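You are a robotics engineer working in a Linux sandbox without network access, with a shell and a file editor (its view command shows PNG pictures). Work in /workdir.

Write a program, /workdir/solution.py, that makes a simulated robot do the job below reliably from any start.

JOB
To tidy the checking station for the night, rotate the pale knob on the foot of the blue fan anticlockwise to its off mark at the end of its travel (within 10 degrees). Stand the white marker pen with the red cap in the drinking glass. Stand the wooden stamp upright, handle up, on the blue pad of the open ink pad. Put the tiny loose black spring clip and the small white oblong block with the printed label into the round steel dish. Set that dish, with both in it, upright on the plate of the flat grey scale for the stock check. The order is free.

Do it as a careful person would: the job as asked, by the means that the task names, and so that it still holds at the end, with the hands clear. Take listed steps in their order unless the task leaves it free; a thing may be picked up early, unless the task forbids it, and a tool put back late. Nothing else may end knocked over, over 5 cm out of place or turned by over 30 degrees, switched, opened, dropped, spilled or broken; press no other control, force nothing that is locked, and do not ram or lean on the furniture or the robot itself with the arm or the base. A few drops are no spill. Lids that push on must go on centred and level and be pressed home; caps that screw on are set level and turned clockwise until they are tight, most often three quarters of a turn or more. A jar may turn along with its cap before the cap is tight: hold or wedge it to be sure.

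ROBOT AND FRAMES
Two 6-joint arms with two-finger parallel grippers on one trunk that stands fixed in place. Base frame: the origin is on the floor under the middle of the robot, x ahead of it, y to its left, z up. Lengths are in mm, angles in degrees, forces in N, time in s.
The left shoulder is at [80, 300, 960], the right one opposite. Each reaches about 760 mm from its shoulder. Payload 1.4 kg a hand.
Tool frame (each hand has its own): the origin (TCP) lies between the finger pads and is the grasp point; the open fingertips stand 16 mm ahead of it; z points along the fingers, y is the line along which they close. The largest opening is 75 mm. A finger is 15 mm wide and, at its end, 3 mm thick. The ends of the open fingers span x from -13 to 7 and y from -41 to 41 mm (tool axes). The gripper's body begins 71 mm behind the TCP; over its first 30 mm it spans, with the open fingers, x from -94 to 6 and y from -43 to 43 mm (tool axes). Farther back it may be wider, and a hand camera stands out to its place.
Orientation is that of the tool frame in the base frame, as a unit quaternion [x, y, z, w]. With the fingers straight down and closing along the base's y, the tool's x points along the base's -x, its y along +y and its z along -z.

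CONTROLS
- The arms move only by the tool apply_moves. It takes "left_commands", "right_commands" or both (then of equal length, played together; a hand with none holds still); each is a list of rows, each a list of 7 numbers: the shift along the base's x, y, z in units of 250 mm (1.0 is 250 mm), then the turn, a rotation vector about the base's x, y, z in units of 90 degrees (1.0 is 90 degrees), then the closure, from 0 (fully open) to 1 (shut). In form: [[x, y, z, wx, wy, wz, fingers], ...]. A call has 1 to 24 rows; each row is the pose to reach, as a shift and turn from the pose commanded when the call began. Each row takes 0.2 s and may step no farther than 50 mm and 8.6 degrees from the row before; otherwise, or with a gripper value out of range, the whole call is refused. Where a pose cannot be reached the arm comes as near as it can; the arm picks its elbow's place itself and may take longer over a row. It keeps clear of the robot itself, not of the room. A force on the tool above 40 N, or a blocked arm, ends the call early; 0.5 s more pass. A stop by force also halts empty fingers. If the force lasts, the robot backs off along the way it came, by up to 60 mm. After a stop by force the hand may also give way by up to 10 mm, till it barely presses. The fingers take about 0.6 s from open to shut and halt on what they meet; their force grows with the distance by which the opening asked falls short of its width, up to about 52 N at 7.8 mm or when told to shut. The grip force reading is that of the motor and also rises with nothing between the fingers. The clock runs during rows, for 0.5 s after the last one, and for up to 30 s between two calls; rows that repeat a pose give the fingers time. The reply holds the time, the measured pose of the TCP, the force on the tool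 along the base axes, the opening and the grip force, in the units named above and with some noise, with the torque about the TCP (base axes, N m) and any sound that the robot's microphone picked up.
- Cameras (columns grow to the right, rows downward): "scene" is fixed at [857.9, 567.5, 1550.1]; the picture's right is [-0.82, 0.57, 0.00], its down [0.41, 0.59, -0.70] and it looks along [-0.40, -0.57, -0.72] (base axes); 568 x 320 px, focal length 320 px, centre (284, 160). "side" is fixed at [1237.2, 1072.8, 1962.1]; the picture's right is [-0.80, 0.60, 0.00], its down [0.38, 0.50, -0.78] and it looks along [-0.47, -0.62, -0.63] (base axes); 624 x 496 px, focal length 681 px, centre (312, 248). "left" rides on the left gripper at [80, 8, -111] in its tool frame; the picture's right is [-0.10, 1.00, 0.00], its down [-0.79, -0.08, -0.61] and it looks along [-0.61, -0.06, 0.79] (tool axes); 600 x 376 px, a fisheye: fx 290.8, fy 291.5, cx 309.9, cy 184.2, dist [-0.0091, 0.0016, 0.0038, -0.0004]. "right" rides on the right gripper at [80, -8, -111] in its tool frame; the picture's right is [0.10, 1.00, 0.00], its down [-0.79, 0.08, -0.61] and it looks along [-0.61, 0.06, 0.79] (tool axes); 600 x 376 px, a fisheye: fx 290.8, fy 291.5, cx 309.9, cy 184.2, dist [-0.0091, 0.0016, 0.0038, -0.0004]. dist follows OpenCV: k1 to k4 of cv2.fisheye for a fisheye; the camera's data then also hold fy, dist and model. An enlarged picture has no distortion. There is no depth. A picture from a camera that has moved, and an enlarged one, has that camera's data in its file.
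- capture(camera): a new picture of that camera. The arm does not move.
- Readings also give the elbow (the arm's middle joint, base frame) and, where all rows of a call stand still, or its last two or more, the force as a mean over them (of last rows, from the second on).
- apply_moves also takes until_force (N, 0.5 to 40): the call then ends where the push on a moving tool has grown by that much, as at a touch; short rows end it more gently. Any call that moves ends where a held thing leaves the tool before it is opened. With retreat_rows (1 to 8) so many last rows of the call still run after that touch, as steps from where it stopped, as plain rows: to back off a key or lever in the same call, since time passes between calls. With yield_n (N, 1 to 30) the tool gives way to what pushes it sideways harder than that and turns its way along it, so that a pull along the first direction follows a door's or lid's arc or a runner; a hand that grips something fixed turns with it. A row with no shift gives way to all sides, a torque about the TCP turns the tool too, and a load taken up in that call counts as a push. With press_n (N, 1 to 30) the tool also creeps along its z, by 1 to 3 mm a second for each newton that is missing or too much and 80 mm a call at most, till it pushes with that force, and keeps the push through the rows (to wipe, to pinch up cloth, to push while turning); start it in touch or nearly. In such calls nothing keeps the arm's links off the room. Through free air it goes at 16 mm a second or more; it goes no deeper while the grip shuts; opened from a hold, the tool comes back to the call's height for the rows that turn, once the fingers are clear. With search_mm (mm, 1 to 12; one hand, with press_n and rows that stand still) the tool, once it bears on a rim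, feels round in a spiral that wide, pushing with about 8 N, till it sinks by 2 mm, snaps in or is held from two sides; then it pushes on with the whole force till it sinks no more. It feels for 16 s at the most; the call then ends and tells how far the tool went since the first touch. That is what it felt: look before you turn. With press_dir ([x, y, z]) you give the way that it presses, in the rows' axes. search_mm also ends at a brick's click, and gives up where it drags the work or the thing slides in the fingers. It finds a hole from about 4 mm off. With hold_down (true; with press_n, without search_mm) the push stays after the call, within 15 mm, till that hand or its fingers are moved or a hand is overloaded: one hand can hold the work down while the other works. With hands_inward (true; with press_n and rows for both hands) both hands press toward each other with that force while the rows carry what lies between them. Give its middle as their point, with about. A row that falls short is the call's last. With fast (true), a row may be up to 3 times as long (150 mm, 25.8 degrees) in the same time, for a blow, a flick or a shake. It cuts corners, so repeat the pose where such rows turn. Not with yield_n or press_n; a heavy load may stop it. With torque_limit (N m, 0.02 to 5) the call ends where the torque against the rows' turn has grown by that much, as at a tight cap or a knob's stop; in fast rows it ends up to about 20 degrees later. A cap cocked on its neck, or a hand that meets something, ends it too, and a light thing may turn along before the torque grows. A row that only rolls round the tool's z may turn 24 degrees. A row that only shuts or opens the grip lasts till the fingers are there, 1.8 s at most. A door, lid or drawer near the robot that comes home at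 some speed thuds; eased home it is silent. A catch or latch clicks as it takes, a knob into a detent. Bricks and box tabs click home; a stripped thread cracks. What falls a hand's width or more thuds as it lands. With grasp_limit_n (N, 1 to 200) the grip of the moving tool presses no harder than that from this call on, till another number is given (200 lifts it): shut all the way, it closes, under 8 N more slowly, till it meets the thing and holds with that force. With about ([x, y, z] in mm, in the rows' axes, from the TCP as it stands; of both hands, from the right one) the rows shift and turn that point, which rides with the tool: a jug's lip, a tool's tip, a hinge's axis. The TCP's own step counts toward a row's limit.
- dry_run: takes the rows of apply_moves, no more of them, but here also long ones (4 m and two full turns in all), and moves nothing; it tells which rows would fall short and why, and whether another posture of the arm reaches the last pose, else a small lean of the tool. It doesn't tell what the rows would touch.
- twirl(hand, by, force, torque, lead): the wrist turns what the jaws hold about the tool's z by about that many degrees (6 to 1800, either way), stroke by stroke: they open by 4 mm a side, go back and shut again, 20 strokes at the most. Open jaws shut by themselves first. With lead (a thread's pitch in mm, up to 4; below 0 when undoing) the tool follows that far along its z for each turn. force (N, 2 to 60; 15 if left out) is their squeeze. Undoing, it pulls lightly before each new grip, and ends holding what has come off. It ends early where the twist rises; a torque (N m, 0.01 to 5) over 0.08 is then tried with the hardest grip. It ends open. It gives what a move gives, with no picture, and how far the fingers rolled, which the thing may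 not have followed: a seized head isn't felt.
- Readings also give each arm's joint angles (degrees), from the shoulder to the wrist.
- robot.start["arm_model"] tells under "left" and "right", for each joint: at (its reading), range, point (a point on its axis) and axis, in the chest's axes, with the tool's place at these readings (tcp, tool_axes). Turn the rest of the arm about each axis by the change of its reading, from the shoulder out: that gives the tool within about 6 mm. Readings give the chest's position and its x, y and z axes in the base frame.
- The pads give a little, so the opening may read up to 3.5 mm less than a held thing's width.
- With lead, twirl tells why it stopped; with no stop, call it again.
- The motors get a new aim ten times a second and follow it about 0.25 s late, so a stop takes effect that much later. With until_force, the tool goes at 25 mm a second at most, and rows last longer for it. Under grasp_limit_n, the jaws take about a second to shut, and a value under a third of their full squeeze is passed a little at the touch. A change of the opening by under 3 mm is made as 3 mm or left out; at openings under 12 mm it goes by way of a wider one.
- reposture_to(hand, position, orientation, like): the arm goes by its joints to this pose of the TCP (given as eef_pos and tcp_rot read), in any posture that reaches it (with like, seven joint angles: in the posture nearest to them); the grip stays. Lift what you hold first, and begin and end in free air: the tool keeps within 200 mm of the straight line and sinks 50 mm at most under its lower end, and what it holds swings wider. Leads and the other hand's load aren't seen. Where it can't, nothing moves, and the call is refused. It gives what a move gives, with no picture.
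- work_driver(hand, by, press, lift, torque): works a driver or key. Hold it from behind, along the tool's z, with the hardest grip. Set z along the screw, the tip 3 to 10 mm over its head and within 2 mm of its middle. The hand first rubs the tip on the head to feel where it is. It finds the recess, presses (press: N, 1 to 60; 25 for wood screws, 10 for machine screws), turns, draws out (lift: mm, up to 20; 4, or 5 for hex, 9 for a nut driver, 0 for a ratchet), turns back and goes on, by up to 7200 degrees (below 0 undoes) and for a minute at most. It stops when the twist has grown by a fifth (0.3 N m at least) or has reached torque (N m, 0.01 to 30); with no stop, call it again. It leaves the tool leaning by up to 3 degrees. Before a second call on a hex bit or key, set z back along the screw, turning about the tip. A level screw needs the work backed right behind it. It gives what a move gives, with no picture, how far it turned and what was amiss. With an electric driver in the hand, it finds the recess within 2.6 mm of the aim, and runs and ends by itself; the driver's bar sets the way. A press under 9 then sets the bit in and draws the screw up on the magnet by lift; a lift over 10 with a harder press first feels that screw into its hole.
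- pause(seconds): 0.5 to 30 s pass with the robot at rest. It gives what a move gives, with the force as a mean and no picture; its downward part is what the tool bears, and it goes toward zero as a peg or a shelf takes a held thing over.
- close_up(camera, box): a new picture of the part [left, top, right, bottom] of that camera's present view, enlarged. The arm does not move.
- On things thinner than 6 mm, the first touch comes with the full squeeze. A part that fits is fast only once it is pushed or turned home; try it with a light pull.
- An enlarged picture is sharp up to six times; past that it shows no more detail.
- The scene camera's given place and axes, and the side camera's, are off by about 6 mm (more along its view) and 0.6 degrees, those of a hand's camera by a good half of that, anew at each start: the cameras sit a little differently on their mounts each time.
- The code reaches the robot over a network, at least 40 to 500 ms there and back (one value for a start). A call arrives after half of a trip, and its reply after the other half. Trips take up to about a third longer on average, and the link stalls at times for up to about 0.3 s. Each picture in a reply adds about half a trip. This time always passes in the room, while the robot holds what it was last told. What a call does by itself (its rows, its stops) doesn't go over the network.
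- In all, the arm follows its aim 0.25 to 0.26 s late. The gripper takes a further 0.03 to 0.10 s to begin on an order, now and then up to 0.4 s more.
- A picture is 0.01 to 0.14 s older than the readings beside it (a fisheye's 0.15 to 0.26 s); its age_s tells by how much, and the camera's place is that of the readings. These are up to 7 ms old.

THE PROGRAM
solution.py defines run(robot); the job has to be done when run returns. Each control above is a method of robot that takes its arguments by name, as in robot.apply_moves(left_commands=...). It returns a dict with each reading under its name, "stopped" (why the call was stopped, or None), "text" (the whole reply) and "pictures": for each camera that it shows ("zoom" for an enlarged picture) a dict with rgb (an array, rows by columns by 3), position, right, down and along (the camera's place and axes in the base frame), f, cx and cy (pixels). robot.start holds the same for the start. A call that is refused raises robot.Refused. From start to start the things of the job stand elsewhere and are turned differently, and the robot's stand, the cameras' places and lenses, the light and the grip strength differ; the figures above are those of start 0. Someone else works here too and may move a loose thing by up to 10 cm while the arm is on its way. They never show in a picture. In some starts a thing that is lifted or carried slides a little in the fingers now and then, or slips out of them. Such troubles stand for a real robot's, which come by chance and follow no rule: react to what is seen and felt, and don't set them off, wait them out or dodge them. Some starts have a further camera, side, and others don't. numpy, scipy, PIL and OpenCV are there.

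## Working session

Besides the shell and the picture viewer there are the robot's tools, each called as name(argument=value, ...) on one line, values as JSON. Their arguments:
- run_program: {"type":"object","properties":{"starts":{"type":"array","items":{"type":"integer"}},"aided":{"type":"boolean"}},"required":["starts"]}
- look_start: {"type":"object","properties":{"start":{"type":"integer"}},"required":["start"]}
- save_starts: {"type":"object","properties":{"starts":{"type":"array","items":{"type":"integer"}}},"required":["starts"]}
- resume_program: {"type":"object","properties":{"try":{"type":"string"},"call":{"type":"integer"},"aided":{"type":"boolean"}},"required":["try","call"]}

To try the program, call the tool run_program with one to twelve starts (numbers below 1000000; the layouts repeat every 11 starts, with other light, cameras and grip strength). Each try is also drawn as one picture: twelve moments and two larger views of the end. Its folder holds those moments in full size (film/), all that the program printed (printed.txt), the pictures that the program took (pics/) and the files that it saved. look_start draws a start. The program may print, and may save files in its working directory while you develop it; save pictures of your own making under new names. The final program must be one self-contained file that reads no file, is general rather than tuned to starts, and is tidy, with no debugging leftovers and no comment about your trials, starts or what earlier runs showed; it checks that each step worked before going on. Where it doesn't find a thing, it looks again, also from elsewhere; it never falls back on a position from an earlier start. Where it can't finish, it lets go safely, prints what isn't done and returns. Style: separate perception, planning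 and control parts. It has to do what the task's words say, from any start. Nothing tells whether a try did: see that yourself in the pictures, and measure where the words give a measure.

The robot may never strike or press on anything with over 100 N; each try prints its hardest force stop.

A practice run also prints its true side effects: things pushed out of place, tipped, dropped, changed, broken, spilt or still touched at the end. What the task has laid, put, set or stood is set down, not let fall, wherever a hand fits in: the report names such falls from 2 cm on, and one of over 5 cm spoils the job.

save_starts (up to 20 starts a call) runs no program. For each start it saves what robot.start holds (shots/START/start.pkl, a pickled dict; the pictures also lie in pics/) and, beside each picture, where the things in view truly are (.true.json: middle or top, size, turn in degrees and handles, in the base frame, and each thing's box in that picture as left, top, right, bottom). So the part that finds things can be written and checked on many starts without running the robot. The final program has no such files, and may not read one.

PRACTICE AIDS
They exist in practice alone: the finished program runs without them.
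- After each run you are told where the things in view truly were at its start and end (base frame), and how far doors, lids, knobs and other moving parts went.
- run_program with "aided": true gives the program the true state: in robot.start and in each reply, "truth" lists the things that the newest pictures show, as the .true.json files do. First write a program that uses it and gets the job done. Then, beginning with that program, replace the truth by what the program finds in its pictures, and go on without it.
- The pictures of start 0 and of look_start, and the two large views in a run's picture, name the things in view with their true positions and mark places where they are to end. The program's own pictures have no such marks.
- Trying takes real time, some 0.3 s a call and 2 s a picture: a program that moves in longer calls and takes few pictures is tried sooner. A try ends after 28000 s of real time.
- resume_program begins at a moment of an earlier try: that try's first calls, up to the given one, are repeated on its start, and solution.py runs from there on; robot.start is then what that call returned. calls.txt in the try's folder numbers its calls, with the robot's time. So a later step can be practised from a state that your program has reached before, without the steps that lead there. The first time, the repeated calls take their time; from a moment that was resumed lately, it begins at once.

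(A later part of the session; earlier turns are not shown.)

```bash
cd /workdir; ls; wc -l src/*.py; cat build.py; ls runs | tail -20
```

```text
build.py
dev
pics
runs
shots
solution.py
src
start0
tools
v
   257 src/a_geometry.py
   367 src/b_cameras.py
   603 src/c_things.py
   375 src/d_planning.py
   243 src/e_control.py
   387 src/f_job.py
  2232 total
"""build.py [dev file ...]: writes lib.py (all sources) and solution.py (sources plus dev hooks, if any)."""
import glob, sys
text = "\n\n".join(open(f).read().strip("\n") + "\n" for f in sorted(glob.glob("/workdir/src/*.py")))
open("/workdir/tools/lib.py", "w").write(text)
if sys.argv[1:] != ["lib"]:
    for name in sys.argv[1:]:
        text += "\n\n" + open(f"/workdir/dev/{name}.py").read()
    open("/workdir/solution.py", "w").write(text)
compile(text, "solution.py", "exec")
020_start134
020_start135
020_start136
020_start137
020_start138
020_start139
020_start140
020_start141
021_start145
021_start146
021_start147
021_start148
021_start149
021_start150
021_start151
021_start152
021_start153
021_start154
021_start155
021_start156
```

```bash
cd /workdir; cat src/d_planning.py
```

```text
# ======================================================================================================
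# Planning
# ======================================================================================================

def strain(value, least, enough):
    """A cost that is 0 from enough on, 1 at the least that will do, and endless below that."""
    return np.where(value < least, np.inf, np.clip((enough - value) / (enough - least), 0, 1) ** 2)


def bearing(hand, points):
    """The direction in which points lie from an arm's base."""
    return np.arctan2(*np.moveaxis(points - hand.chain.points[0], -1, 0)[1::-1])


class Obstacles:
    """Tells how near an arm comes to the things on the bench."""

    FAR = 105.0

    def __init__(self, things, clutter):
        self.things, self.clutter = list(things), clutter

    def without(self, kind):
        return Obstacles([thing for thing in self.things if thing.kind is not kind], self.clutter)

    def distance(self, points):
        nearest = np.minimum(self.clutter.distance(points), self.FAR)
        for thing in self.things:
            box = apply(thing.pose, thing.kind.box)
            close = np.all((points > box.min(0) - self.FAR) & (points < box.max(0) + self.FAR), -1)
            nearest[close] = np.minimum(nearest[close], thing.distance(points[close]))
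        return nearest

    def gaps(self, hand, joints, opening, load=None, floor=None):
        """The gap left by an arm's body, and that left by its fingers and load, which may come down on a floor."""
        centres, radii = hand.body.bulk(joints)
        body = np.min(np.minimum(self.distance(centres), centres[..., 2] - BENCH) - radii, -1)
        points = np.vstack([finger_points(opening), apply(load.pose, load.kind.skin) if load else np.empty((0, 3))])
        points = apply(hand.chain.forward(joints), points)
        if floor is not None:
            points[..., 2] = np.maximum(points[..., 2], floor + 12)
        return body, np.minimum(self.distance(points), points[..., 2] - BENCH).min(-1)

    def cost(self, hand, poses, opening, load=None, floor=None):
        """How awkward each straight way is; poses holds a row of tool poses for each way."""
        joints, room = hand.solve(poses)
        cost = 2 * strain(room.min(-1), 0.5 * DEG, 12 * DEG)
        fine = np.isfinite(cost)
        if fine.any():
            body, fingers = self.gaps(hand, joints[fine], opening, load, floor)
            cost[fine] += 4 * strain(body.min(-1), 4, 25) + 4 * strain(fingers.min(-1), 1.5, 10)
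        return cost


def ways_in(poses, approaches):
    """For each tool pose, a few poses on the straight way to it from an offset."""
    return moved(poses[:, None], np.array([0, 0.25, 0.55, 1])[:, None] * approaches[:, None])


def lowest_finger(poses, opening):
    return apply(poses, finger_points(opening, -20))[..., 2].min(-1)


# ---- Looking ------------------------------------------------------------------------------------------

def plan_look(hand, thing, obstacles, taken=()):
    """A tool pose from which the hand's camera sees a thing from near and above, and not as from the places taken."""
    target, size = thing.middle, min(thing.kind.radius, 110)
    yaws, pitches, rolls, aims, ranges = combinations(
        bearing(hand, target) + degrees(-60, 60, 20), degrees(-20, 70, 10), degrees(-90, 90, 30), degrees(20, 28, 8),
        90 + (60 + 1.5 * size) * np.array([1, 1.25, 1.6]))
    poses = tool_axes(yaws, pitches, rolls)
    rays = np.einsum("nab,nb->na", poses[:, :3, :3], np.c_[-np.sin(aims), 0 * aims, np.cos(aims)])
    eyes = target - ranges[:, None] * rays
    poses[:, :3, 3] = eyes - poses[:, :3, :3] @ hand.lens[:3, 3]
    joints, room = hand.solve(poses)
    cost = (3 * strain(room, 3 * DEG, 18 * DEG) + 4 * strain(-rays[:, 2], 0.3, 0.95) + ranges / 250
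            + 0.2 * np.abs(rolls) + 0.1 * np.abs(joints - hand.joints).sum(-1))
    for place in taken:
        cost += 2 * ramp(rays @ unit(target - place), 0.82, 1)
    best = np.argsort(cost)[:300]
    best = best[np.isfinite(cost[best])]
    if not len(best):
        return None
    sight = np.linspace(target + (size + 5) * -rays[best], eyes[best], 14, axis=1)
    cost = (cost[best] + 3 * strain(np.minimum(*obstacles.gaps(hand, joints[best], FULL_OPENING)), 18, 40)
            + 3 * ramp(obstacles.without(GLASS).without(thing.kind).distance(sight).min(-1), 12, 0))
    return poses[best[cost.argmin()]] if cost.min() < np.inf else None


# ---- Picking up and setting down ----------------------------------------------------------------------

@dataclass
class Handling:
    """How a kind of thing is held. Pinches are rows of a point, a closing axis and a width, in its own frame.

    The margin is the room beside each open finger. Tilts and skews are how far the fingers may be out of square with
    the thing, which they then turn as they shut. The sag is how far its weight turns it in the pads.
    """

    pinches: list
    margin: float
    force: float
    weight: float
    tilts: np.ndarray = (0.0,)
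    skews: np.ndarray = (0.0,)
    keep_level: bool = False
    sag: float = 0.0


def rim_pinch(angle):
    outward = heading(angle)
    return np.r_[70.5 * outward + 31 * Z, unit(outward - 0.25 * Z), 3]


HANDLING = {
    BLOCK: Handling([np.r_[0, 0, 11, Y, 36], np.r_[0, 0, 11, Z, 22]], 11, 35, 0.5, degrees(-24, 24, 4),
                    degrees(-14, 14, 14)),
    CLIP: Handling([np.r_[-1, -1, 7, Y, 4], np.r_[-3, -1, 7, Z, 12]], 11, 30, 0.0, degrees(-24, 24, 4),
                   degrees(-45, 45, 15)),
    PEN: Handling([np.r_[end, 0, 9, 0, np.cos(angle), np.sin(angle), 17.5]
                   for end in (-40, 40) for angle in degrees(0, 170, 10)], 11, 35, 0.2, skews=degrees(-20, 20, 20)),
    STAMP: Handling([np.r_[STAMP_BALL * Z - 2 * Z, heading(angle), 31] for angle in degrees(0, 170, 10)], 12, 35, 0.4,
                    degrees(-16, 16, 8), keep_level=True),
    DISH: Handling([rim_pinch(angle) for angle in degrees(0, 350, 10)], 12, 200, 2.9, degrees(-5, 5, 5),
                   keep_level=True, sag=6 * DEG)}
PAD_SPOT = np.array([-3.0, 0, 4])
RELEASE_PLAY = 16.0


@dataclass
class Grasp:
    """A way to take a thing from its origin. The load is the thing as it then sits in the tool's frame."""

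    pose: np.ndarray
    approach: np.ndarray
    width: float
    opening: float
    origin: np.ndarray
    load: Thing
    cost: float


@dataclass
class Release:
    """Where the tool is to let go of its load, and the offset that it comes in from."""

    pose: np.ndarray
    approach: np.ndarray
    cost: float


def pinch_poses(thing, pinch, floor, opening):
    """Tool poses for a pinch, how the thing would sit in the shut fingers for each, and how poor that hold is."""
    handling = HANDLING[thing.kind]
    point, axis, width = apply(thing.pose, pinch[None, :3])[0], thing.pose[:3, :3] @ pinch[3:6], pinch[6]
    down = unit(axis[2] * axis - Z)
    frame = np.eye(4)
    frame[:3, :3] = np.transpose([np.cross(axis, down), axis, down])
    flips, skews, leans, tilts = combinations((0, np.pi), handling.skews, degrees(-70, 70, 5), handling.tilts)
    poses = frame @ turn(Z, flips + skews) @ turn(Y, leans) @ turn(X, tilts)
    poses[:, :3, 3] = point - poses[:, :3, :3] @ PAD_SPOT
    poses[:, 2, 3] += np.maximum(floor + 1.5 - lowest_finger(poses, opening), 0)
    spots = apply(inverse(poses), point[None])[:, 0]
    loads = inverse(poses) @ thing.pose
    if thing.kind is not STAMP:
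        loads = pivoted(loads, spots, np.cos(flips)[:, None] * np.cross(axis @ poses[:, :3, :3], Y))
    tipping = unit(np.cross(Z, thing.middle - point)) @ poses[:, :3, :3]
    loads = pivoted(moved(loads, -spots * Y), spots, handling.sag * tipping)
    bite = 16 - spots[:, 2] - width / 2 * np.abs(np.tan(tilts)) * (thing.kind is BLOCK)
    edge = np.minimum(FINGER_EDGE - spots[:, 0], spots[:, 0] + 23 - spots[:, 2])
    hold = 2 * strain(bite, 1, 9) + 2 * strain(edge, 1.5, 7) + strain(-poses[:, 2, 2], 0.25, 0.8) + 0.3 * leans ** 2
    return poses, loads, hold + (tilts / (20 * DEG)) ** 2 + np.abs(skews) / (15 * DEG)


def plan_grasps(hand, thing, obstacles):
    """The ways for a hand to take a thing, the best first."""
    handling, grasps = HANDLING[thing.kind], []
    floor = apply(thing.pose, thing.kind.vertices)[:, 2].min()
    for pinch in handling.pinches:
        if abs(thing.pose[2, :3] @ pinch[3:6]) < 0.55:
            opening = pinch[6] + 2 * handling.margin
            poses, loads, own = pinch_poses(thing, pinch, floor, opening)
            fine = np.isfinite(own) & (hand.solve(poses)[1] > 0)
            for slant, extra in ((0.6, 0), (1.2, 0.1), (0, 0.2)) if fine.any() else ():
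                approaches = 60 * unit((1 - slant) * Z - slant * poses[fine, :3, 2])
                costs = own[fine] + extra + obstacles.cost(hand, ways_in(poses[fine], approaches), opening, None, floor)
                grasps += [Grasp(pose, approach, pinch[6], opening, thing.pose, Thing(thing.kind, load), cost)
                           for pose, approach, load, cost in zip(poses[fine], approaches, loads[fine], costs)
                           if cost < np.inf]
    return sorted(grasps, key=lambda grasp: grasp.cost)


def goals(grasp, home):
    """Poses in which a held thing would be rightly placed, a cost for each, and how high to come in from."""
    load, foot = grasp.load, home.place
    if load.kind is PEN:
        leans, ways, spins = combinations(degrees(0, 16, 8), degrees(0, 315, 45), degrees(0, 345, 15))
        gripped_end = np.sign(inverse(load.pose)[0, 3])
        feet = foot + (GLASS_FLOOR + 9 * np.sin(leans))[:, None] * Z - 55 * np.tan(leans)[:, None] * heading(ways)
        poses = shift(feet) @ turn(Z, ways) @ turn(Y, leans) @ turn(Z, spins - ways) @ pen_on_end(gripped_end)
        wanted = (leans > 0) | (ways == 0)
        return poses[wanted], (2 * leans + 0.3 * (gripped_end < 0))[wanted], 100.0
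    if load.kind is STAMP:
        halves, skews = combinations((-np.pi / 2, np.pi / 2), degrees(-30, 30, 5))
        return home.pose @ shift(PAD_CENTRE) @ turn(Z, halves + skews), (skews / (20 * DEG)) ** 2, 25.0
    if load.kind is DISH:
        poses = home.pose @ shift(PAN_CENTRE) @ turn(Z, degrees(0, 355, 5))
        return poses, np.zeros(len(poses)), 16.0
    small = load.kind is CLIP
    reach = 40 if small else 27
    offsets = np.vstack([np.zeros(3), circle(reach / 2, 0, 8), circle(reach, 0, 12)])
    rest = max((load.kind.rest(tumble) for tumble in (np.eye(4), *load.kind.tumbled)),
               key=lambda pose: pose[2, :3] @ (grasp.pose @ load.pose)[2, :3])
    tips = degrees(-36, 36, 12) if small else degrees(-10, 10, 10)
    yaws, spots, nods, rolls = combinations(degrees(0, 340, 20), np.arange(len(offsets)), tips, degrees(-12, 12, 12))
    poses = turn(Z, yaws) @ turn(Y, nods) @ turn(X, rolls) @ rest
    sunk = apply(poses, load.kind.vertices)[..., 2].min(-1, keepdims=True)
    central = 1 - np.linalg.norm(offsets, axis=-1)[spots] / reach
    costs = np.hypot(nods, rolls) + 1.2 * central if small else 4 * np.hypot(nods, rolls) + 0.3 * central
    return moved(poses, foot + (DISH_FLOOR - sunk) * Z + offsets[spots]), costs, 50.0


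def crowding(kind, poses, things):
    """The cost of setting a thing down on the clip or close by it, which is too slim to show as an obstacle."""
    cost = np.zeros(len(poses))
    for thing in things:
        if thing.kind is CLIP:
            points = apply(inverse(poses) @ thing.pose, CLIP.skin[::2])
            cost += 5 * ramp(Thing(kind, np.eye(4)).distance(points).min(-1), 12, -2)
    return cost


def plan_release(hand, grasp, home, obstacles, earlier=None):
    """The best way to set down what a grasp holds, near an earlier plan if need be; None if there is none."""
    load = grasp.load
    targets, own, height = goals(grasp, home)
    poses = targets @ inverse(load.pose)
    floor = apply(targets[0], load.kind.vertices)[:, 2].min()
    opening = grasp.width + RELEASE_PLAY
    obstacles = obstacles.without(load.kind)
    own = own + strain(lowest_finger(poses, opening) - floor, -4, 1) + crowding(load.kind, targets, obstacles.things)
    if HANDLING[load.kind].keep_level:
        own += 0.2 * np.abs(hand.solve(poses)[0] - hand.solve(grasp.pose)[0])[:, 5] ** 2
    if earlier:
        own += np.minimum(pose_gap(poses, earlier.pose) / 50, 1.5)
    approaches = np.tile(height * Z, (len(poses), 1))
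    best = np.argsort(own + 2 * strain(hand.solve(poses)[1], 0.5 * DEG, 12 * DEG))[:900]
    best = best[np.argsort(own[best] + obstacles.cost(hand, poses[best, None], opening, load, floor))[:40]]
    costs = own[best] + obstacles.cost(hand, ways_in(poses[best], approaches[best]), opening, load, floor)
    index = best[costs.argmin()]
    return Release(poses[index], approaches[index], costs.min()) if costs.min() < np.inf else None


def plan_transfer(hand, thing, home, obstacles):
    """The grasp that costs least together with its release, and that cost."""
    best, least, tried = None, np.inf, []
    for grasp in plan_grasps(hand, thing, obstacles):
        if grasp.cost >= least or len(tried) > 40:
            break
        if all(pose_gap(grasp.pose, other) > 21 for other in tried):
            tried.append(grasp.pose)
            release = plan_release(hand, grasp, home, obstacles)
            if release and grasp.cost + release.cost < least:
                best, least = grasp, grasp.cost + release.cost
    return best, least


def clip_goes_first(hands, workplace):
    """Whether to bring the clip to the dish before that is on the scale, where it leaves less room around the clip."""
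    def cost(dish):
        obstacles = Obstacles([dish, *workplace.others(DISH)], workplace.clutter)
        return min(plan_transfer(hand, workplace.things[CLIP], dish, obstacles)[1] for hand in hands)

    if workplace.missing & {CLIP, DISH, SCALE} or workplace.is_placed(DISH):
        return False
    return cost(workplace.things[DISH]) < cost(Thing(DISH, workplace.things[SCALE].pose @ shift(PAN_CENTRE))) + 3


# ---- The knob -----------------------------------------------------------------------------------------

@dataclass
class Stroke:
    """The flat end of the shut fingers, lying on its side, pushes the knob's ridge round by its near end.

    The fan's cage leaves no room for the gripper to take hold of the knob. The track is the way of the fingers' left
    corner, in a frame that stands on the knob's axis. It comes in over the knob's rim and ends on the knob's top.
    """

    frame: np.ndarray
    axes: np.ndarray

    CORNER = np.array([-6.5, 0, 16])
    TRACK = np.array([(-52, 14, 57), (-36, 6, 57), (-15, -1, 57), (-10, -5, 56.5), (-5, -6, 54), (6, -8.5, 54)])
    RIM = -16.0

    def pose(self, along):
        """The tool's pose at some distance along the frame's x."""
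        corner = np.array([np.interp(along, self.TRACK[:, 0], column) for column in self.TRACK.T])
        return shift(apply(self.frame, corner[None])[0] - self.axes[..., :3, :3] @ self.CORNER) @ self.axes

    def miss(self, pose, along):
        """How far the fingers' corner is from its place on the track, with the tool at a pose."""
        return (apply(pose, self.CORNER[None]) - apply(self.pose(along), self.CORNER[None]))[0]

    @property
    def standby(self):
        return self.pose(self.TRACK[0, 0])


def plan_stroke(hand, knob, setting, obstacles):
    """The best way for a hand to push the knob anticlockwise by its setting, up to 80 degrees, and its cost."""
    ahead = bearing(hand, knob.place)
    start = ahead - np.pi / 2 - setting / 2
    start += wrap(yaw_of(knob.pose) - start, np.pi)
    way = start + min(setting, 82 * DEG) + 47 * DEG
    yaws, pitches, rolls = combinations(way + degrees(-21, 30, 3), degrees(42, 78, 3), degrees(-100, -80, 10))
    leverage = 2.5 * ramp(setting, 70 * DEG, 50 * DEG)
    strokes = Stroke(shift(knob.place) @ turn(Z, way) @ shift(-leverage * Y), tool_axes(yaws, pitches, rolls))
    poses = np.stack([strokes.pose(along) for along in Stroke.TRACK[:, 0]], 1)
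    costs = (obstacles.cost(hand, poses, 0.0, None, knob.place[2] + RIDGE[2]) + 2 * (rolls + np.pi / 2) ** 2
             + 12 * (yaws - way) ** 2 + 3 * (pitches - 69 * DEG) ** 2)
    return Stroke(strokes.frame, strokes.axes[costs.argmin()]), costs.min()


# ---- Routes -------------------------------------------------------------------------------------------

def rest_pose(hand):
    """Where a hand waits, out of the way of the other hand and of the cameras."""
    outward = np.sign(hand.chain.points[0, 1])
    return shift([230, outward * 430, 1000]) @ tool_axes(outward * 35 * DEG, 20 * DEG)


def swing(hand, start, end, level):
    """Joint angles from one tool pose to another, and the room along them. A level swing keeps the tool's lean."""
    (first, last), rooms = hand.solve(np.array([start, end]))
    shares = np.linspace(0, 1, 4 + int(np.abs(last - first).max() / (3 * DEG)))
    if not level:
        return first + shares[:, None] * (last - first), rooms[1:]
    base = hand.chain.points[0]
    sweep = bearing(hand, end[:3, 3]) - bearing(hand, start[:3, 3])
    about_base = shift(base) @ turn(Z, shares * sweep) @ shift(-base)
    return hand.solve(about_base @ between(start, inverse(about_base[-1]) @ end, shares))


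def detours(hand, start, end):
    """Rows of poses to pass through between two poses, from the lowest and shortest on."""
    def over(pose, height, drawn_in):
        return moved(pose, max(height - pose[2, 3], 0) * Z - drawn_in * heading(bearing(hand, pose[:3, 3])))

    yield []
    low = min(start[2, 3], end[2, 3])
    for rise, drawn_in in itertools.product((15, 30, 50, 75, 105, 140, 190), (0, 50, 120)):
        first, second = over(start, low + rise, drawn_in), over(end, low + rise, drawn_in)
        yield from ([first], [second], [first, second])
    for drawn_in in (0, 60, 130):
        yield [over(start, start[2, 3] + 40, drawn_in), rest_pose(hand), over(end, end[2, 3] + 40, drawn_in)]


def plan_route(hand, end, obstacles, opening, load=None):
    """Legs of joint angles that take the tool to a pose, well clear of everything."""
    start, level = hand.pose, bool(load) and HANDLING[load.kind].keep_level
    ends = hand.solve(np.array([start, end]))[0]
    at_ends = np.minimum(*obstacles.gaps(hand, ends, opening, load))
    for wanted in (14 if load else 25, 7):
        for stops in detours(hand, start, end):
            stretches = [(a, b) for a, b in zip([start, *stops], [*stops, end]) if not stops or not np.allclose(a, b)]
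            legs, rooms = zip(*(swing(hand, a, b, level) for a, b in stretches))
            if np.concatenate(rooms).min() > -1 * DEG:
                path = np.vstack(legs)
                travel = np.linalg.norm(hand.chain.forward(path)[:, None, :3, 3] - [start[:3, 3], end[:3, 3]], axis=-1)
                needed = np.minimum(wanted, np.min(at_ends - 2 + 0.08 * travel, -1))
                if np.all(np.minimum(*obstacles.gaps(hand, path, opening, load)) >= needed):
                    return legs
    raise NoWay(f"no free way for the {hand.side} arm")
```

```bash
cd /workdir; cat src/f_job.py
```

```text
# ======================================================================================================
# The job
# ======================================================================================================

STEPS = {KNOB: "turn the fan's knob to its off mark", DISH: "set the dish on the scale",
         CLIP: "put the clip in the dish", BLOCK: "put the block in the dish",
         STAMP: "stand the stamp on the ink pad", PEN: "stand the pen in the glass"}

# Places of the left hand, high over the bench, with its yaw, pitch and roll in degrees. The right hand mirrors them.
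FIRST_TOUR = ((400, 300, 930, 0, -4, 0), (470, 380, 980, 0, 12, 50), (480, 240, 1000, -10, 30, 0),
              (450, 130, 970, 10, 12, -60), (400, 100, 960, -60, 20, 0))
SECOND_TOUR = ((330, 360, 960, 20, 0, 30), (540, 330, 990, 0, 35, -30), (520, 120, 990, -25, 25, 30),
               (340, 170, 950, -30, 0, 0))


def around(point, size):
    return box_corners(point - size, point + size)


class Job:
    """Surveys the bench, does the steps one by one, and goes over them until a look finds all of them done."""

    PASSES, ATTEMPTS, TOURS = 4, 4, 4

    def __init__(self, robot):
        self.hands = {side: Hand(robot, side) for side in SIDES}
        self.cameras = Cameras(robot, self.hands)
        self.calibration = Calibration({side: hand.errors for side, hand in self.hands.items()})
        self.workplace = Workplace()
        self.things = self.workplace.things
        self.undone = dict.fromkeys(STEPS, "it was not begun")
        self.tours_left = self.TOURS
        self.stroke_heights = deque([0, -1.7, 1.7, -3.4, 3.4])
        self.handled = False

    # ---- Moving about ---------------------------------------------------------------------------------

    def obstacles(self, hand):
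        carried = [hand.load.kind, *self.workplace.contents(hand.load.kind)] if hand.load else []
        return Obstacles(self.workplace.others(*carried), self.workplace.clutter)

    def go(self, hand, pose, opening=None):
        """Takes a hand to a pose, once the other one is out of the way."""
        for other in self.hands.values():
            if other is not hand:
                self.fly(other, rest_pose(other))
        self.travel(hand, pose, opening)

    def travel(self, hand, pose, opening=None):
        """Takes a hand to a pose along a planned route; the fingers move to the opening on the way."""
        legs = plan_route(hand, pose, self.obstacles(hand), max(hand.opening, opening or 0), hand.load)
        for leg in legs:
            hand.follow(leg, 25 if hand.load else 42, opening, rest=int(leg is legs[-1]))

    def fly(self, hand, pose):
        """Takes an empty hand to a pose high over the bench."""
        if np.linalg.norm((hand.pose - pose)[:3, 3]) < 30:
            return
        if self.workplace.clutter:
            self.travel(hand, pose, FULL_OPENING)
        else:
            hand.follow(swing(hand, hand.pose, pose, False)[0], 45)

    def park(self):
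        for hand in self.hands.values():
            self.fly(hand, rest_pose(hand))

    # ---- Looking --------------------------------------------------------------------------------------

    def tour(self, stops):
        """Pictures of the whole bench: from both hands, high over it, and from the scene camera."""
        views = []
        self.park()
        for hand, outward in zip(self.hands.values(), (1, -1)):
            for x, y, z, yaw, pitch, roll in stops:
                axes = tool_axes(outward * yaw * DEG, pitch * DEG, outward * roll * DEG)
                self.fly(hand, shift([x, outward * y, z]) @ axes)
                views.append(self.cameras.from_hand(hand))
            self.park()
        for x, y in itertools.product((400, 640), (-330, -90, 150, 390)):
            views += self.from_afar(np.array([x, y, BENCH + 20]), 130)
        return views

    def from_afar(self, point, reach):
        return self.cameras.enlarged(self.cameras.overview, around(point, np.array([reach, reach, min(reach, 40)])))

    def survey(self):
        """Learns the errors of arms and cameras, and finds the things."""
        views = self.tour(FIRST_TOUR)
        for side, hand in self.hands.items():
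            own = [view for view in views if view.station.side == side]
            hand.errors.sightings = find_fingertips(own, hand.lens, hand.opening)
        self.calibration.add(views, (40, 12, 4))
        for side, balance in self.cameras.balances.items():
            balance.learn([view for view in views if view.station.side == side])
        self.workplace.survey(views)
        if self.workplace.missing:
            views = self.survey_again(views)
        self.workplace.clutter = Clutter(views, self.things.values())

    def survey_again(self, earlier=()):
        """Looks for the missing things from other places."""
        self.tours_left -= 1
        views = self.tour((FIRST_TOUR, SECOND_TOUR)[self.tours_left % 2])
        self.calibration.add(views, (12, 4))
        views += earlier
        self.workplace.survey(views)
        return views

    def require(self, *kinds):
        """Makes sure that the places of some things are known."""
        if self.workplace.missing.intersection(kinds) and self.tours_left:
            self.survey_again()
        for kind in kinds:
            if kind in self.workplace.missing:
                raise Trouble(f"the {kind.name} is nowhere to be seen")

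    def glance(self, hand, thing):
        """New pictures from a hand where it is: a whole one, and an enlarged one of a thing."""
        view = self.cameras.from_hand(hand)
        self.calibration.add([view], (6, 3))
        return [view, *self.cameras.enlarged(view, around(thing.middle, thing.kind.radius + 12))]

    def look_at(self, hand, thing, earlier=()):
        """Pictures of a thing from near by, and not from the places of earlier ones."""
        obstacles, places = self.obstacles(hand), [view.place for view in earlier]
        for looker in sorted(self.hands.values(), key=lambda other: other is not hand):
            pose = plan_look(looker, thing, obstacles, places)
            if pose is not None:
                self.go(looker, pose, FULL_OPENING)
                return self.glance(looker, thing)
        raise Trouble(f"there is no place to look at the {thing.kind.name} from")

    def nearest_hand(self, thing):
        return min(self.hands.values(), key=lambda hand: np.linalg.norm(thing.middle - hand.chain.points[0]))

    def locate(self, hand, kind):
        """Finds out from near by where a thing is now: where it was, or somewhere around there."""
        last, all_views = self.things[kind], []
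        for _ in range(3):
            views = self.look_at(hand, self.things[kind])
            thing = self.workplace.match(kind, views)
            if thing.quality < 0.75:
                views += self.look_at(hand, self.things[kind], views)
                thing = self.workplace.match(kind, views)
            if self.workplace.accept(thing) or (self.things[kind] is last and self.workplace.is_covered(kind)):
                return
            all_views += views + self.from_afar(last.middle, 150)
            if not self.workplace.search_near(last, all_views):
                break
        self.things[kind] = last
        self.workplace.missing.add(kind)
        raise Trouble(f"the {kind.name} is not where it was")

    # ---- The knob -------------------------------------------------------------------------------------

    def switch_off_fan(self):
        """Reads the knob and pushes it round, until it is seen to stand at the off mark."""
        self.require(FAN)
        hand, seat = self.nearest_hand(self.things[FAN]), Thing(KNOB, self.things[FAN].pose @ KNOB_SEAT)
        before = np.inf
        for pushes_left in (3, 2, 1, 0):
            views = self.look_at(hand, seat)
            views += self.look_at(hand, seat, views)
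            knob, setting = read_knob(self.things[FAN], views)
            self.things[FAN].pose = moved(self.things[FAN].pose, knob.place - seat.place)
            seat.pose = self.things[FAN].pose @ KNOB_SEAT
            if abs(setting) < 5 * DEG:
                return
            if setting > before - 10 * DEG:
                self.stroke_heights.rotate(-1)
            if pushes_left:
                self.push_knob(hand, knob, setting)
            before = setting
        raise Trouble(f"the knob stays {setting / DEG:.0f} degrees from the mark")

    def push_knob(self, hand, knob, setting):
        """One push at the knob's ridge, aimed by a last look from right before it."""
        stroke, cost = plan_stroke(hand, knob, setting, self.obstacles(hand))
        if cost == np.inf:
            raise Trouble("the knob is out of reach")
        self.handled = True
        self.go(hand, stroke.standby, 0.0)
        views = best_views(knob, self.glance(hand, knob))
        across = 3 * np.array([np.r_[unit(np.cross(knob.middle - hand.pose[:3, 3], Z)), 0, 0, 0], np.r_[Z, 0, 0, 0]])
        correction = fit(knob, views, (), (5, 3, 2), across).place - knob.place
        stroke.frame = moved(stroke.frame, correction + self.stroke_heights[0] * Z)
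        hand.way_out = stroke.standby
        push_round(hand, stroke)
        hand.way_out = None

    # ---- Moving things --------------------------------------------------------------------------------

    def bring_home(self, kind):
        """Takes a thing to where it belongs, unless it is there, and looks whether it is there in the end."""
        self.require(kind, HOMES[kind])
        hand = self.nearest_hand(self.things[kind])
        if not self.workplace.is_placed(kind):
            hand = self.choose_grasp(kind)[0]
            self.locate(hand, HOMES[kind])
            self.locate(hand, kind)
        if not self.workplace.is_placed(kind):
            hand, grasp = self.choose_grasp(kind, hand)
            self.handled = True
            self.pick_up(hand, grasp)
            self.deliver(hand)
        self.locate(hand, kind)
        if not self.workplace.is_placed(kind):
            raise Trouble(f"the {kind.name} is not in its place")

    def choose_grasp(self, kind, favoured=None):
        """The hand and the grasp that bring a thing home most easily."""
        thing, home = self.things[kind], self.things[HOMES[kind]]
        plans = [(hand, *plan_transfer(hand, thing, home, self.obstacles(hand))) for hand in self.hands.values()]
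        hand, grasp, _ = min(plans, key=lambda plan: plan[2] - 0.7 * (plan[0] is favoured))
        if grasp is None:
            self.locate(self.nearest_hand(thing), kind)
            raise Trouble(f"there is no way to bring the {kind.name} to the {home.kind.name}")
        return hand, grasp

    def pick_up(self, hand, grasp):
        """Closes in on a thing in two aimed stages, grips it, lifts it and checks the hold."""
        kind, handling = grasp.load.kind, HANDLING[grasp.load.kind]
        self.go(hand, moved(grasp.pose, grasp.approach), grasp.opening)
        hand.way_out = hand.pose
        for share in (0.4, 0):
            self.aim(hand, grasp)
            hand.line(moved(grasp.pose, share * grasp.approach), 12 if share else 7)
            miss = hand.settle(moved(grasp.pose, share * grasp.approach))
        if miss > 5:
            raise Trouble(f"the fingers do not get round the {kind.name}")
        grasp.load.pose = moved(grasp.load.pose, (inverse(hand.pose) @ grasp.pose)[:3, 3] * (1, 0, 1))
        hand.grasp = grasp
        hand.fingers(0.0, handling.force)
        if not hand.holds(grasp.width):
            hand.grasp = None
            hand.fingers(grasp.opening)
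            raise Trouble(f"the fingers missed the {kind.name}")
        hand.force, hand.way_out = handling.weight * Z, None
        lifted = moved(grasp.pose, 30 * Z + 0.4 * grasp.approach * (1, 1, 0))
        hand.line(lifted, 10)
        hand.settle(lifted, 3)
        self.check_load(hand)

    def aim(self, hand, grasp):
        """Corrects a grasp by a look from where the hand is."""
        before = self.things[grasp.load.kind]
        thing = fit(before, best_views(before, self.glance(hand, before)), self.workplace.others(before.kind))
        if self.workplace.accept(thing):
            grasp.pose, grasp.origin = thing.pose @ inverse(before.pose) @ grasp.pose, thing.pose
        elif thing.exposure > 0.6:
            raise Trouble(f"the {thing.kind.name} is no longer where it was")

    def check_load(self, hand):
        """Feels and looks whether a hand still holds its load, and notes how that sits in the fingers."""
        load = hand.load
        if not hand.holds(hand.grasp.width):
            raise Trouble(f"the {load.kind.name} has slipped")
        if load.kind is not CLIP:
            held = Thing(load.kind, hand.pose @ load.pose)
            views = self.glance(hand, held) + self.from_afar(held.middle, load.kind.radius + 30)
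            seen = fit_load(load, views[0].station.pose @ inverse(hand.errors.mount()), views)
            if seen.quality > 0.5:
                hand.grasp.load = seen

    def deliver(self, hand):
        """Carries a load over its home, checks both once more from there, and sets it down."""
        release = self.choose_release(hand)
        for _ in range(4):
            self.go(hand, moved(release.pose, release.approach))
            self.check_load(hand)
            self.check_home(hand)
            earlier, release = release, self.choose_release(hand, release)
            if pose_gap(earlier.pose, release.pose) < 40 and self.set_down(hand, release):
                return
        raise Trouble(f"the {hand.load.kind.name} does not come to rest in its place")

    def check_home(self, hand):
        """Looks whether the home of a hand's load is still where it was, and notes its place anew."""
        kind = HOMES[hand.load.kind]
        views = self.glance(hand, self.things[kind]) + self.from_afar(self.things[kind].middle, 150)
        held = Thing(hand.load.kind, hand.pose @ hand.load.pose)
        self.workplace.note(held)
        home = self.workplace.match(kind, views)
        if not self.workplace.accept(home) and home.exposure > 0.8 and home.quality < 0.6 * kind.proof:
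            raise Trouble(f"the {kind.name} is not where the {held.kind.name} was to go")

    def choose_release(self, hand, earlier=None):
        home = self.things[HOMES[hand.load.kind]]
        release = plan_release(hand, hand.grasp, home, self.obstacles(hand), earlier)
        if release is None:
            raise Trouble(f"there is no way to set the {hand.load.kind.name} down")
        return release

    def set_down(self, hand, release, anyway=False):
        """Lowers a load until it rests. Lets go of it if that is at about the right height, and says whether."""
        above, grasp = moved(release.pose, release.approach), hand.grasp
        hand.line(above, 15)
        hand.settle(above, 2)
        hand.way_out = above
        rests = -22 < hand.lower(release.pose, 45 if anyway else 32) < 18 or anyway
        if rests:
            hand.relax()
            self.workplace.note(Thing(grasp.load.kind, release.pose @ grasp.load.pose))
            hand.grasp = None
            hand.fingers(grasp.width + RELEASE_PLAY, steps=3)
            above = moved(release.pose, 45 * unit(Z - 0.5 * release.pose[:3, 2]))
        else:
            hand.force = HANDLING[grasp.load.kind].weight * Z
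        hand.line(above, 10)
        hand.way_out = None
        return rests

    def recover(self, hand):
        """After trouble: draws a hand clear, and puts back what it still holds."""
        hand.resume()
        grasp, way_out, hand.way_out = hand.grasp, hand.way_out, None
        if grasp and hand.opening < 0.9:
            carried = (hand.pose @ grasp.load.pose - grasp.origin)[:3, 3]
            self.workplace.note(Thing(grasp.load.kind, moved(grasp.origin, carried * (1, 1, 0))))
            hand.grasp = None
        hand.force = HANDLING[grasp.load.kind].weight * Z if hand.grasp else np.zeros(3)
        if way_out is not None:
            hand.line(way_out, 10)
        if hand.grasp:
            self.put_back(hand)

    def put_back(self, hand):
        """Sets a load down where it came from or, if no way leads there, right under the hand."""
        back = Release(hand.grasp.origin @ inverse(hand.load.pose), 25 * Z, 0.0)
        try:
            self.travel(hand, moved(back.pose, back.approach))
        except NoWay:
            points = apply(hand.pose @ hand.load.pose, hand.load.kind.vertices)
            height = np.min(points[:, 2] - level_under(points, self.obstacles(hand).things))
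            back = Release(moved(hand.pose, -height * Z), height * Z, 0.0)
        self.set_down(hand, back, anyway=True)

    # ---- The whole ------------------------------------------------------------------------------------

    def attempt(self, step):
        """Tries a step once, and says whether it is done."""
        try:
            for hand in self.hands.values():
                self.recover(hand)
            if step is KNOB:
                self.switch_off_fan()
            else:
                self.bring_home(step)
        except Exception as trouble:
            self.undone[step] = str(trouble)
            return False
        self.undone.pop(step, None)
        return True

    def work(self):
        self.survey()
        for _ in range(self.PASSES):
            self.handled = False
            steps = list(STEPS)
            if clip_goes_first(self.hands.values(), self.workplace):
                steps.insert(steps.index(DISH), CLIP)
            for step in steps:
                for _ in range(self.ATTEMPTS):
                    if self.attempt(step):
                        break
            if not self.handled:
                break

    def finish(self):
        """Leaves both hands empty and clear of the bench, and tells what is not done."""
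        for hand in self.hands.values():
            for _ in range(2):
                    self.recover(hand)
                    self.fly(hand, rest_pose(hand))
        for step, reason in self.undone.items():
            print(f"Not done: {STEPS[step]} ({reason}).")


def run(robot):
    job = Job(robot)
    try:
        job.work()
    except Exception as trouble:
        print(f"The work was broken off: {trouble}.")
    job.finish()
```

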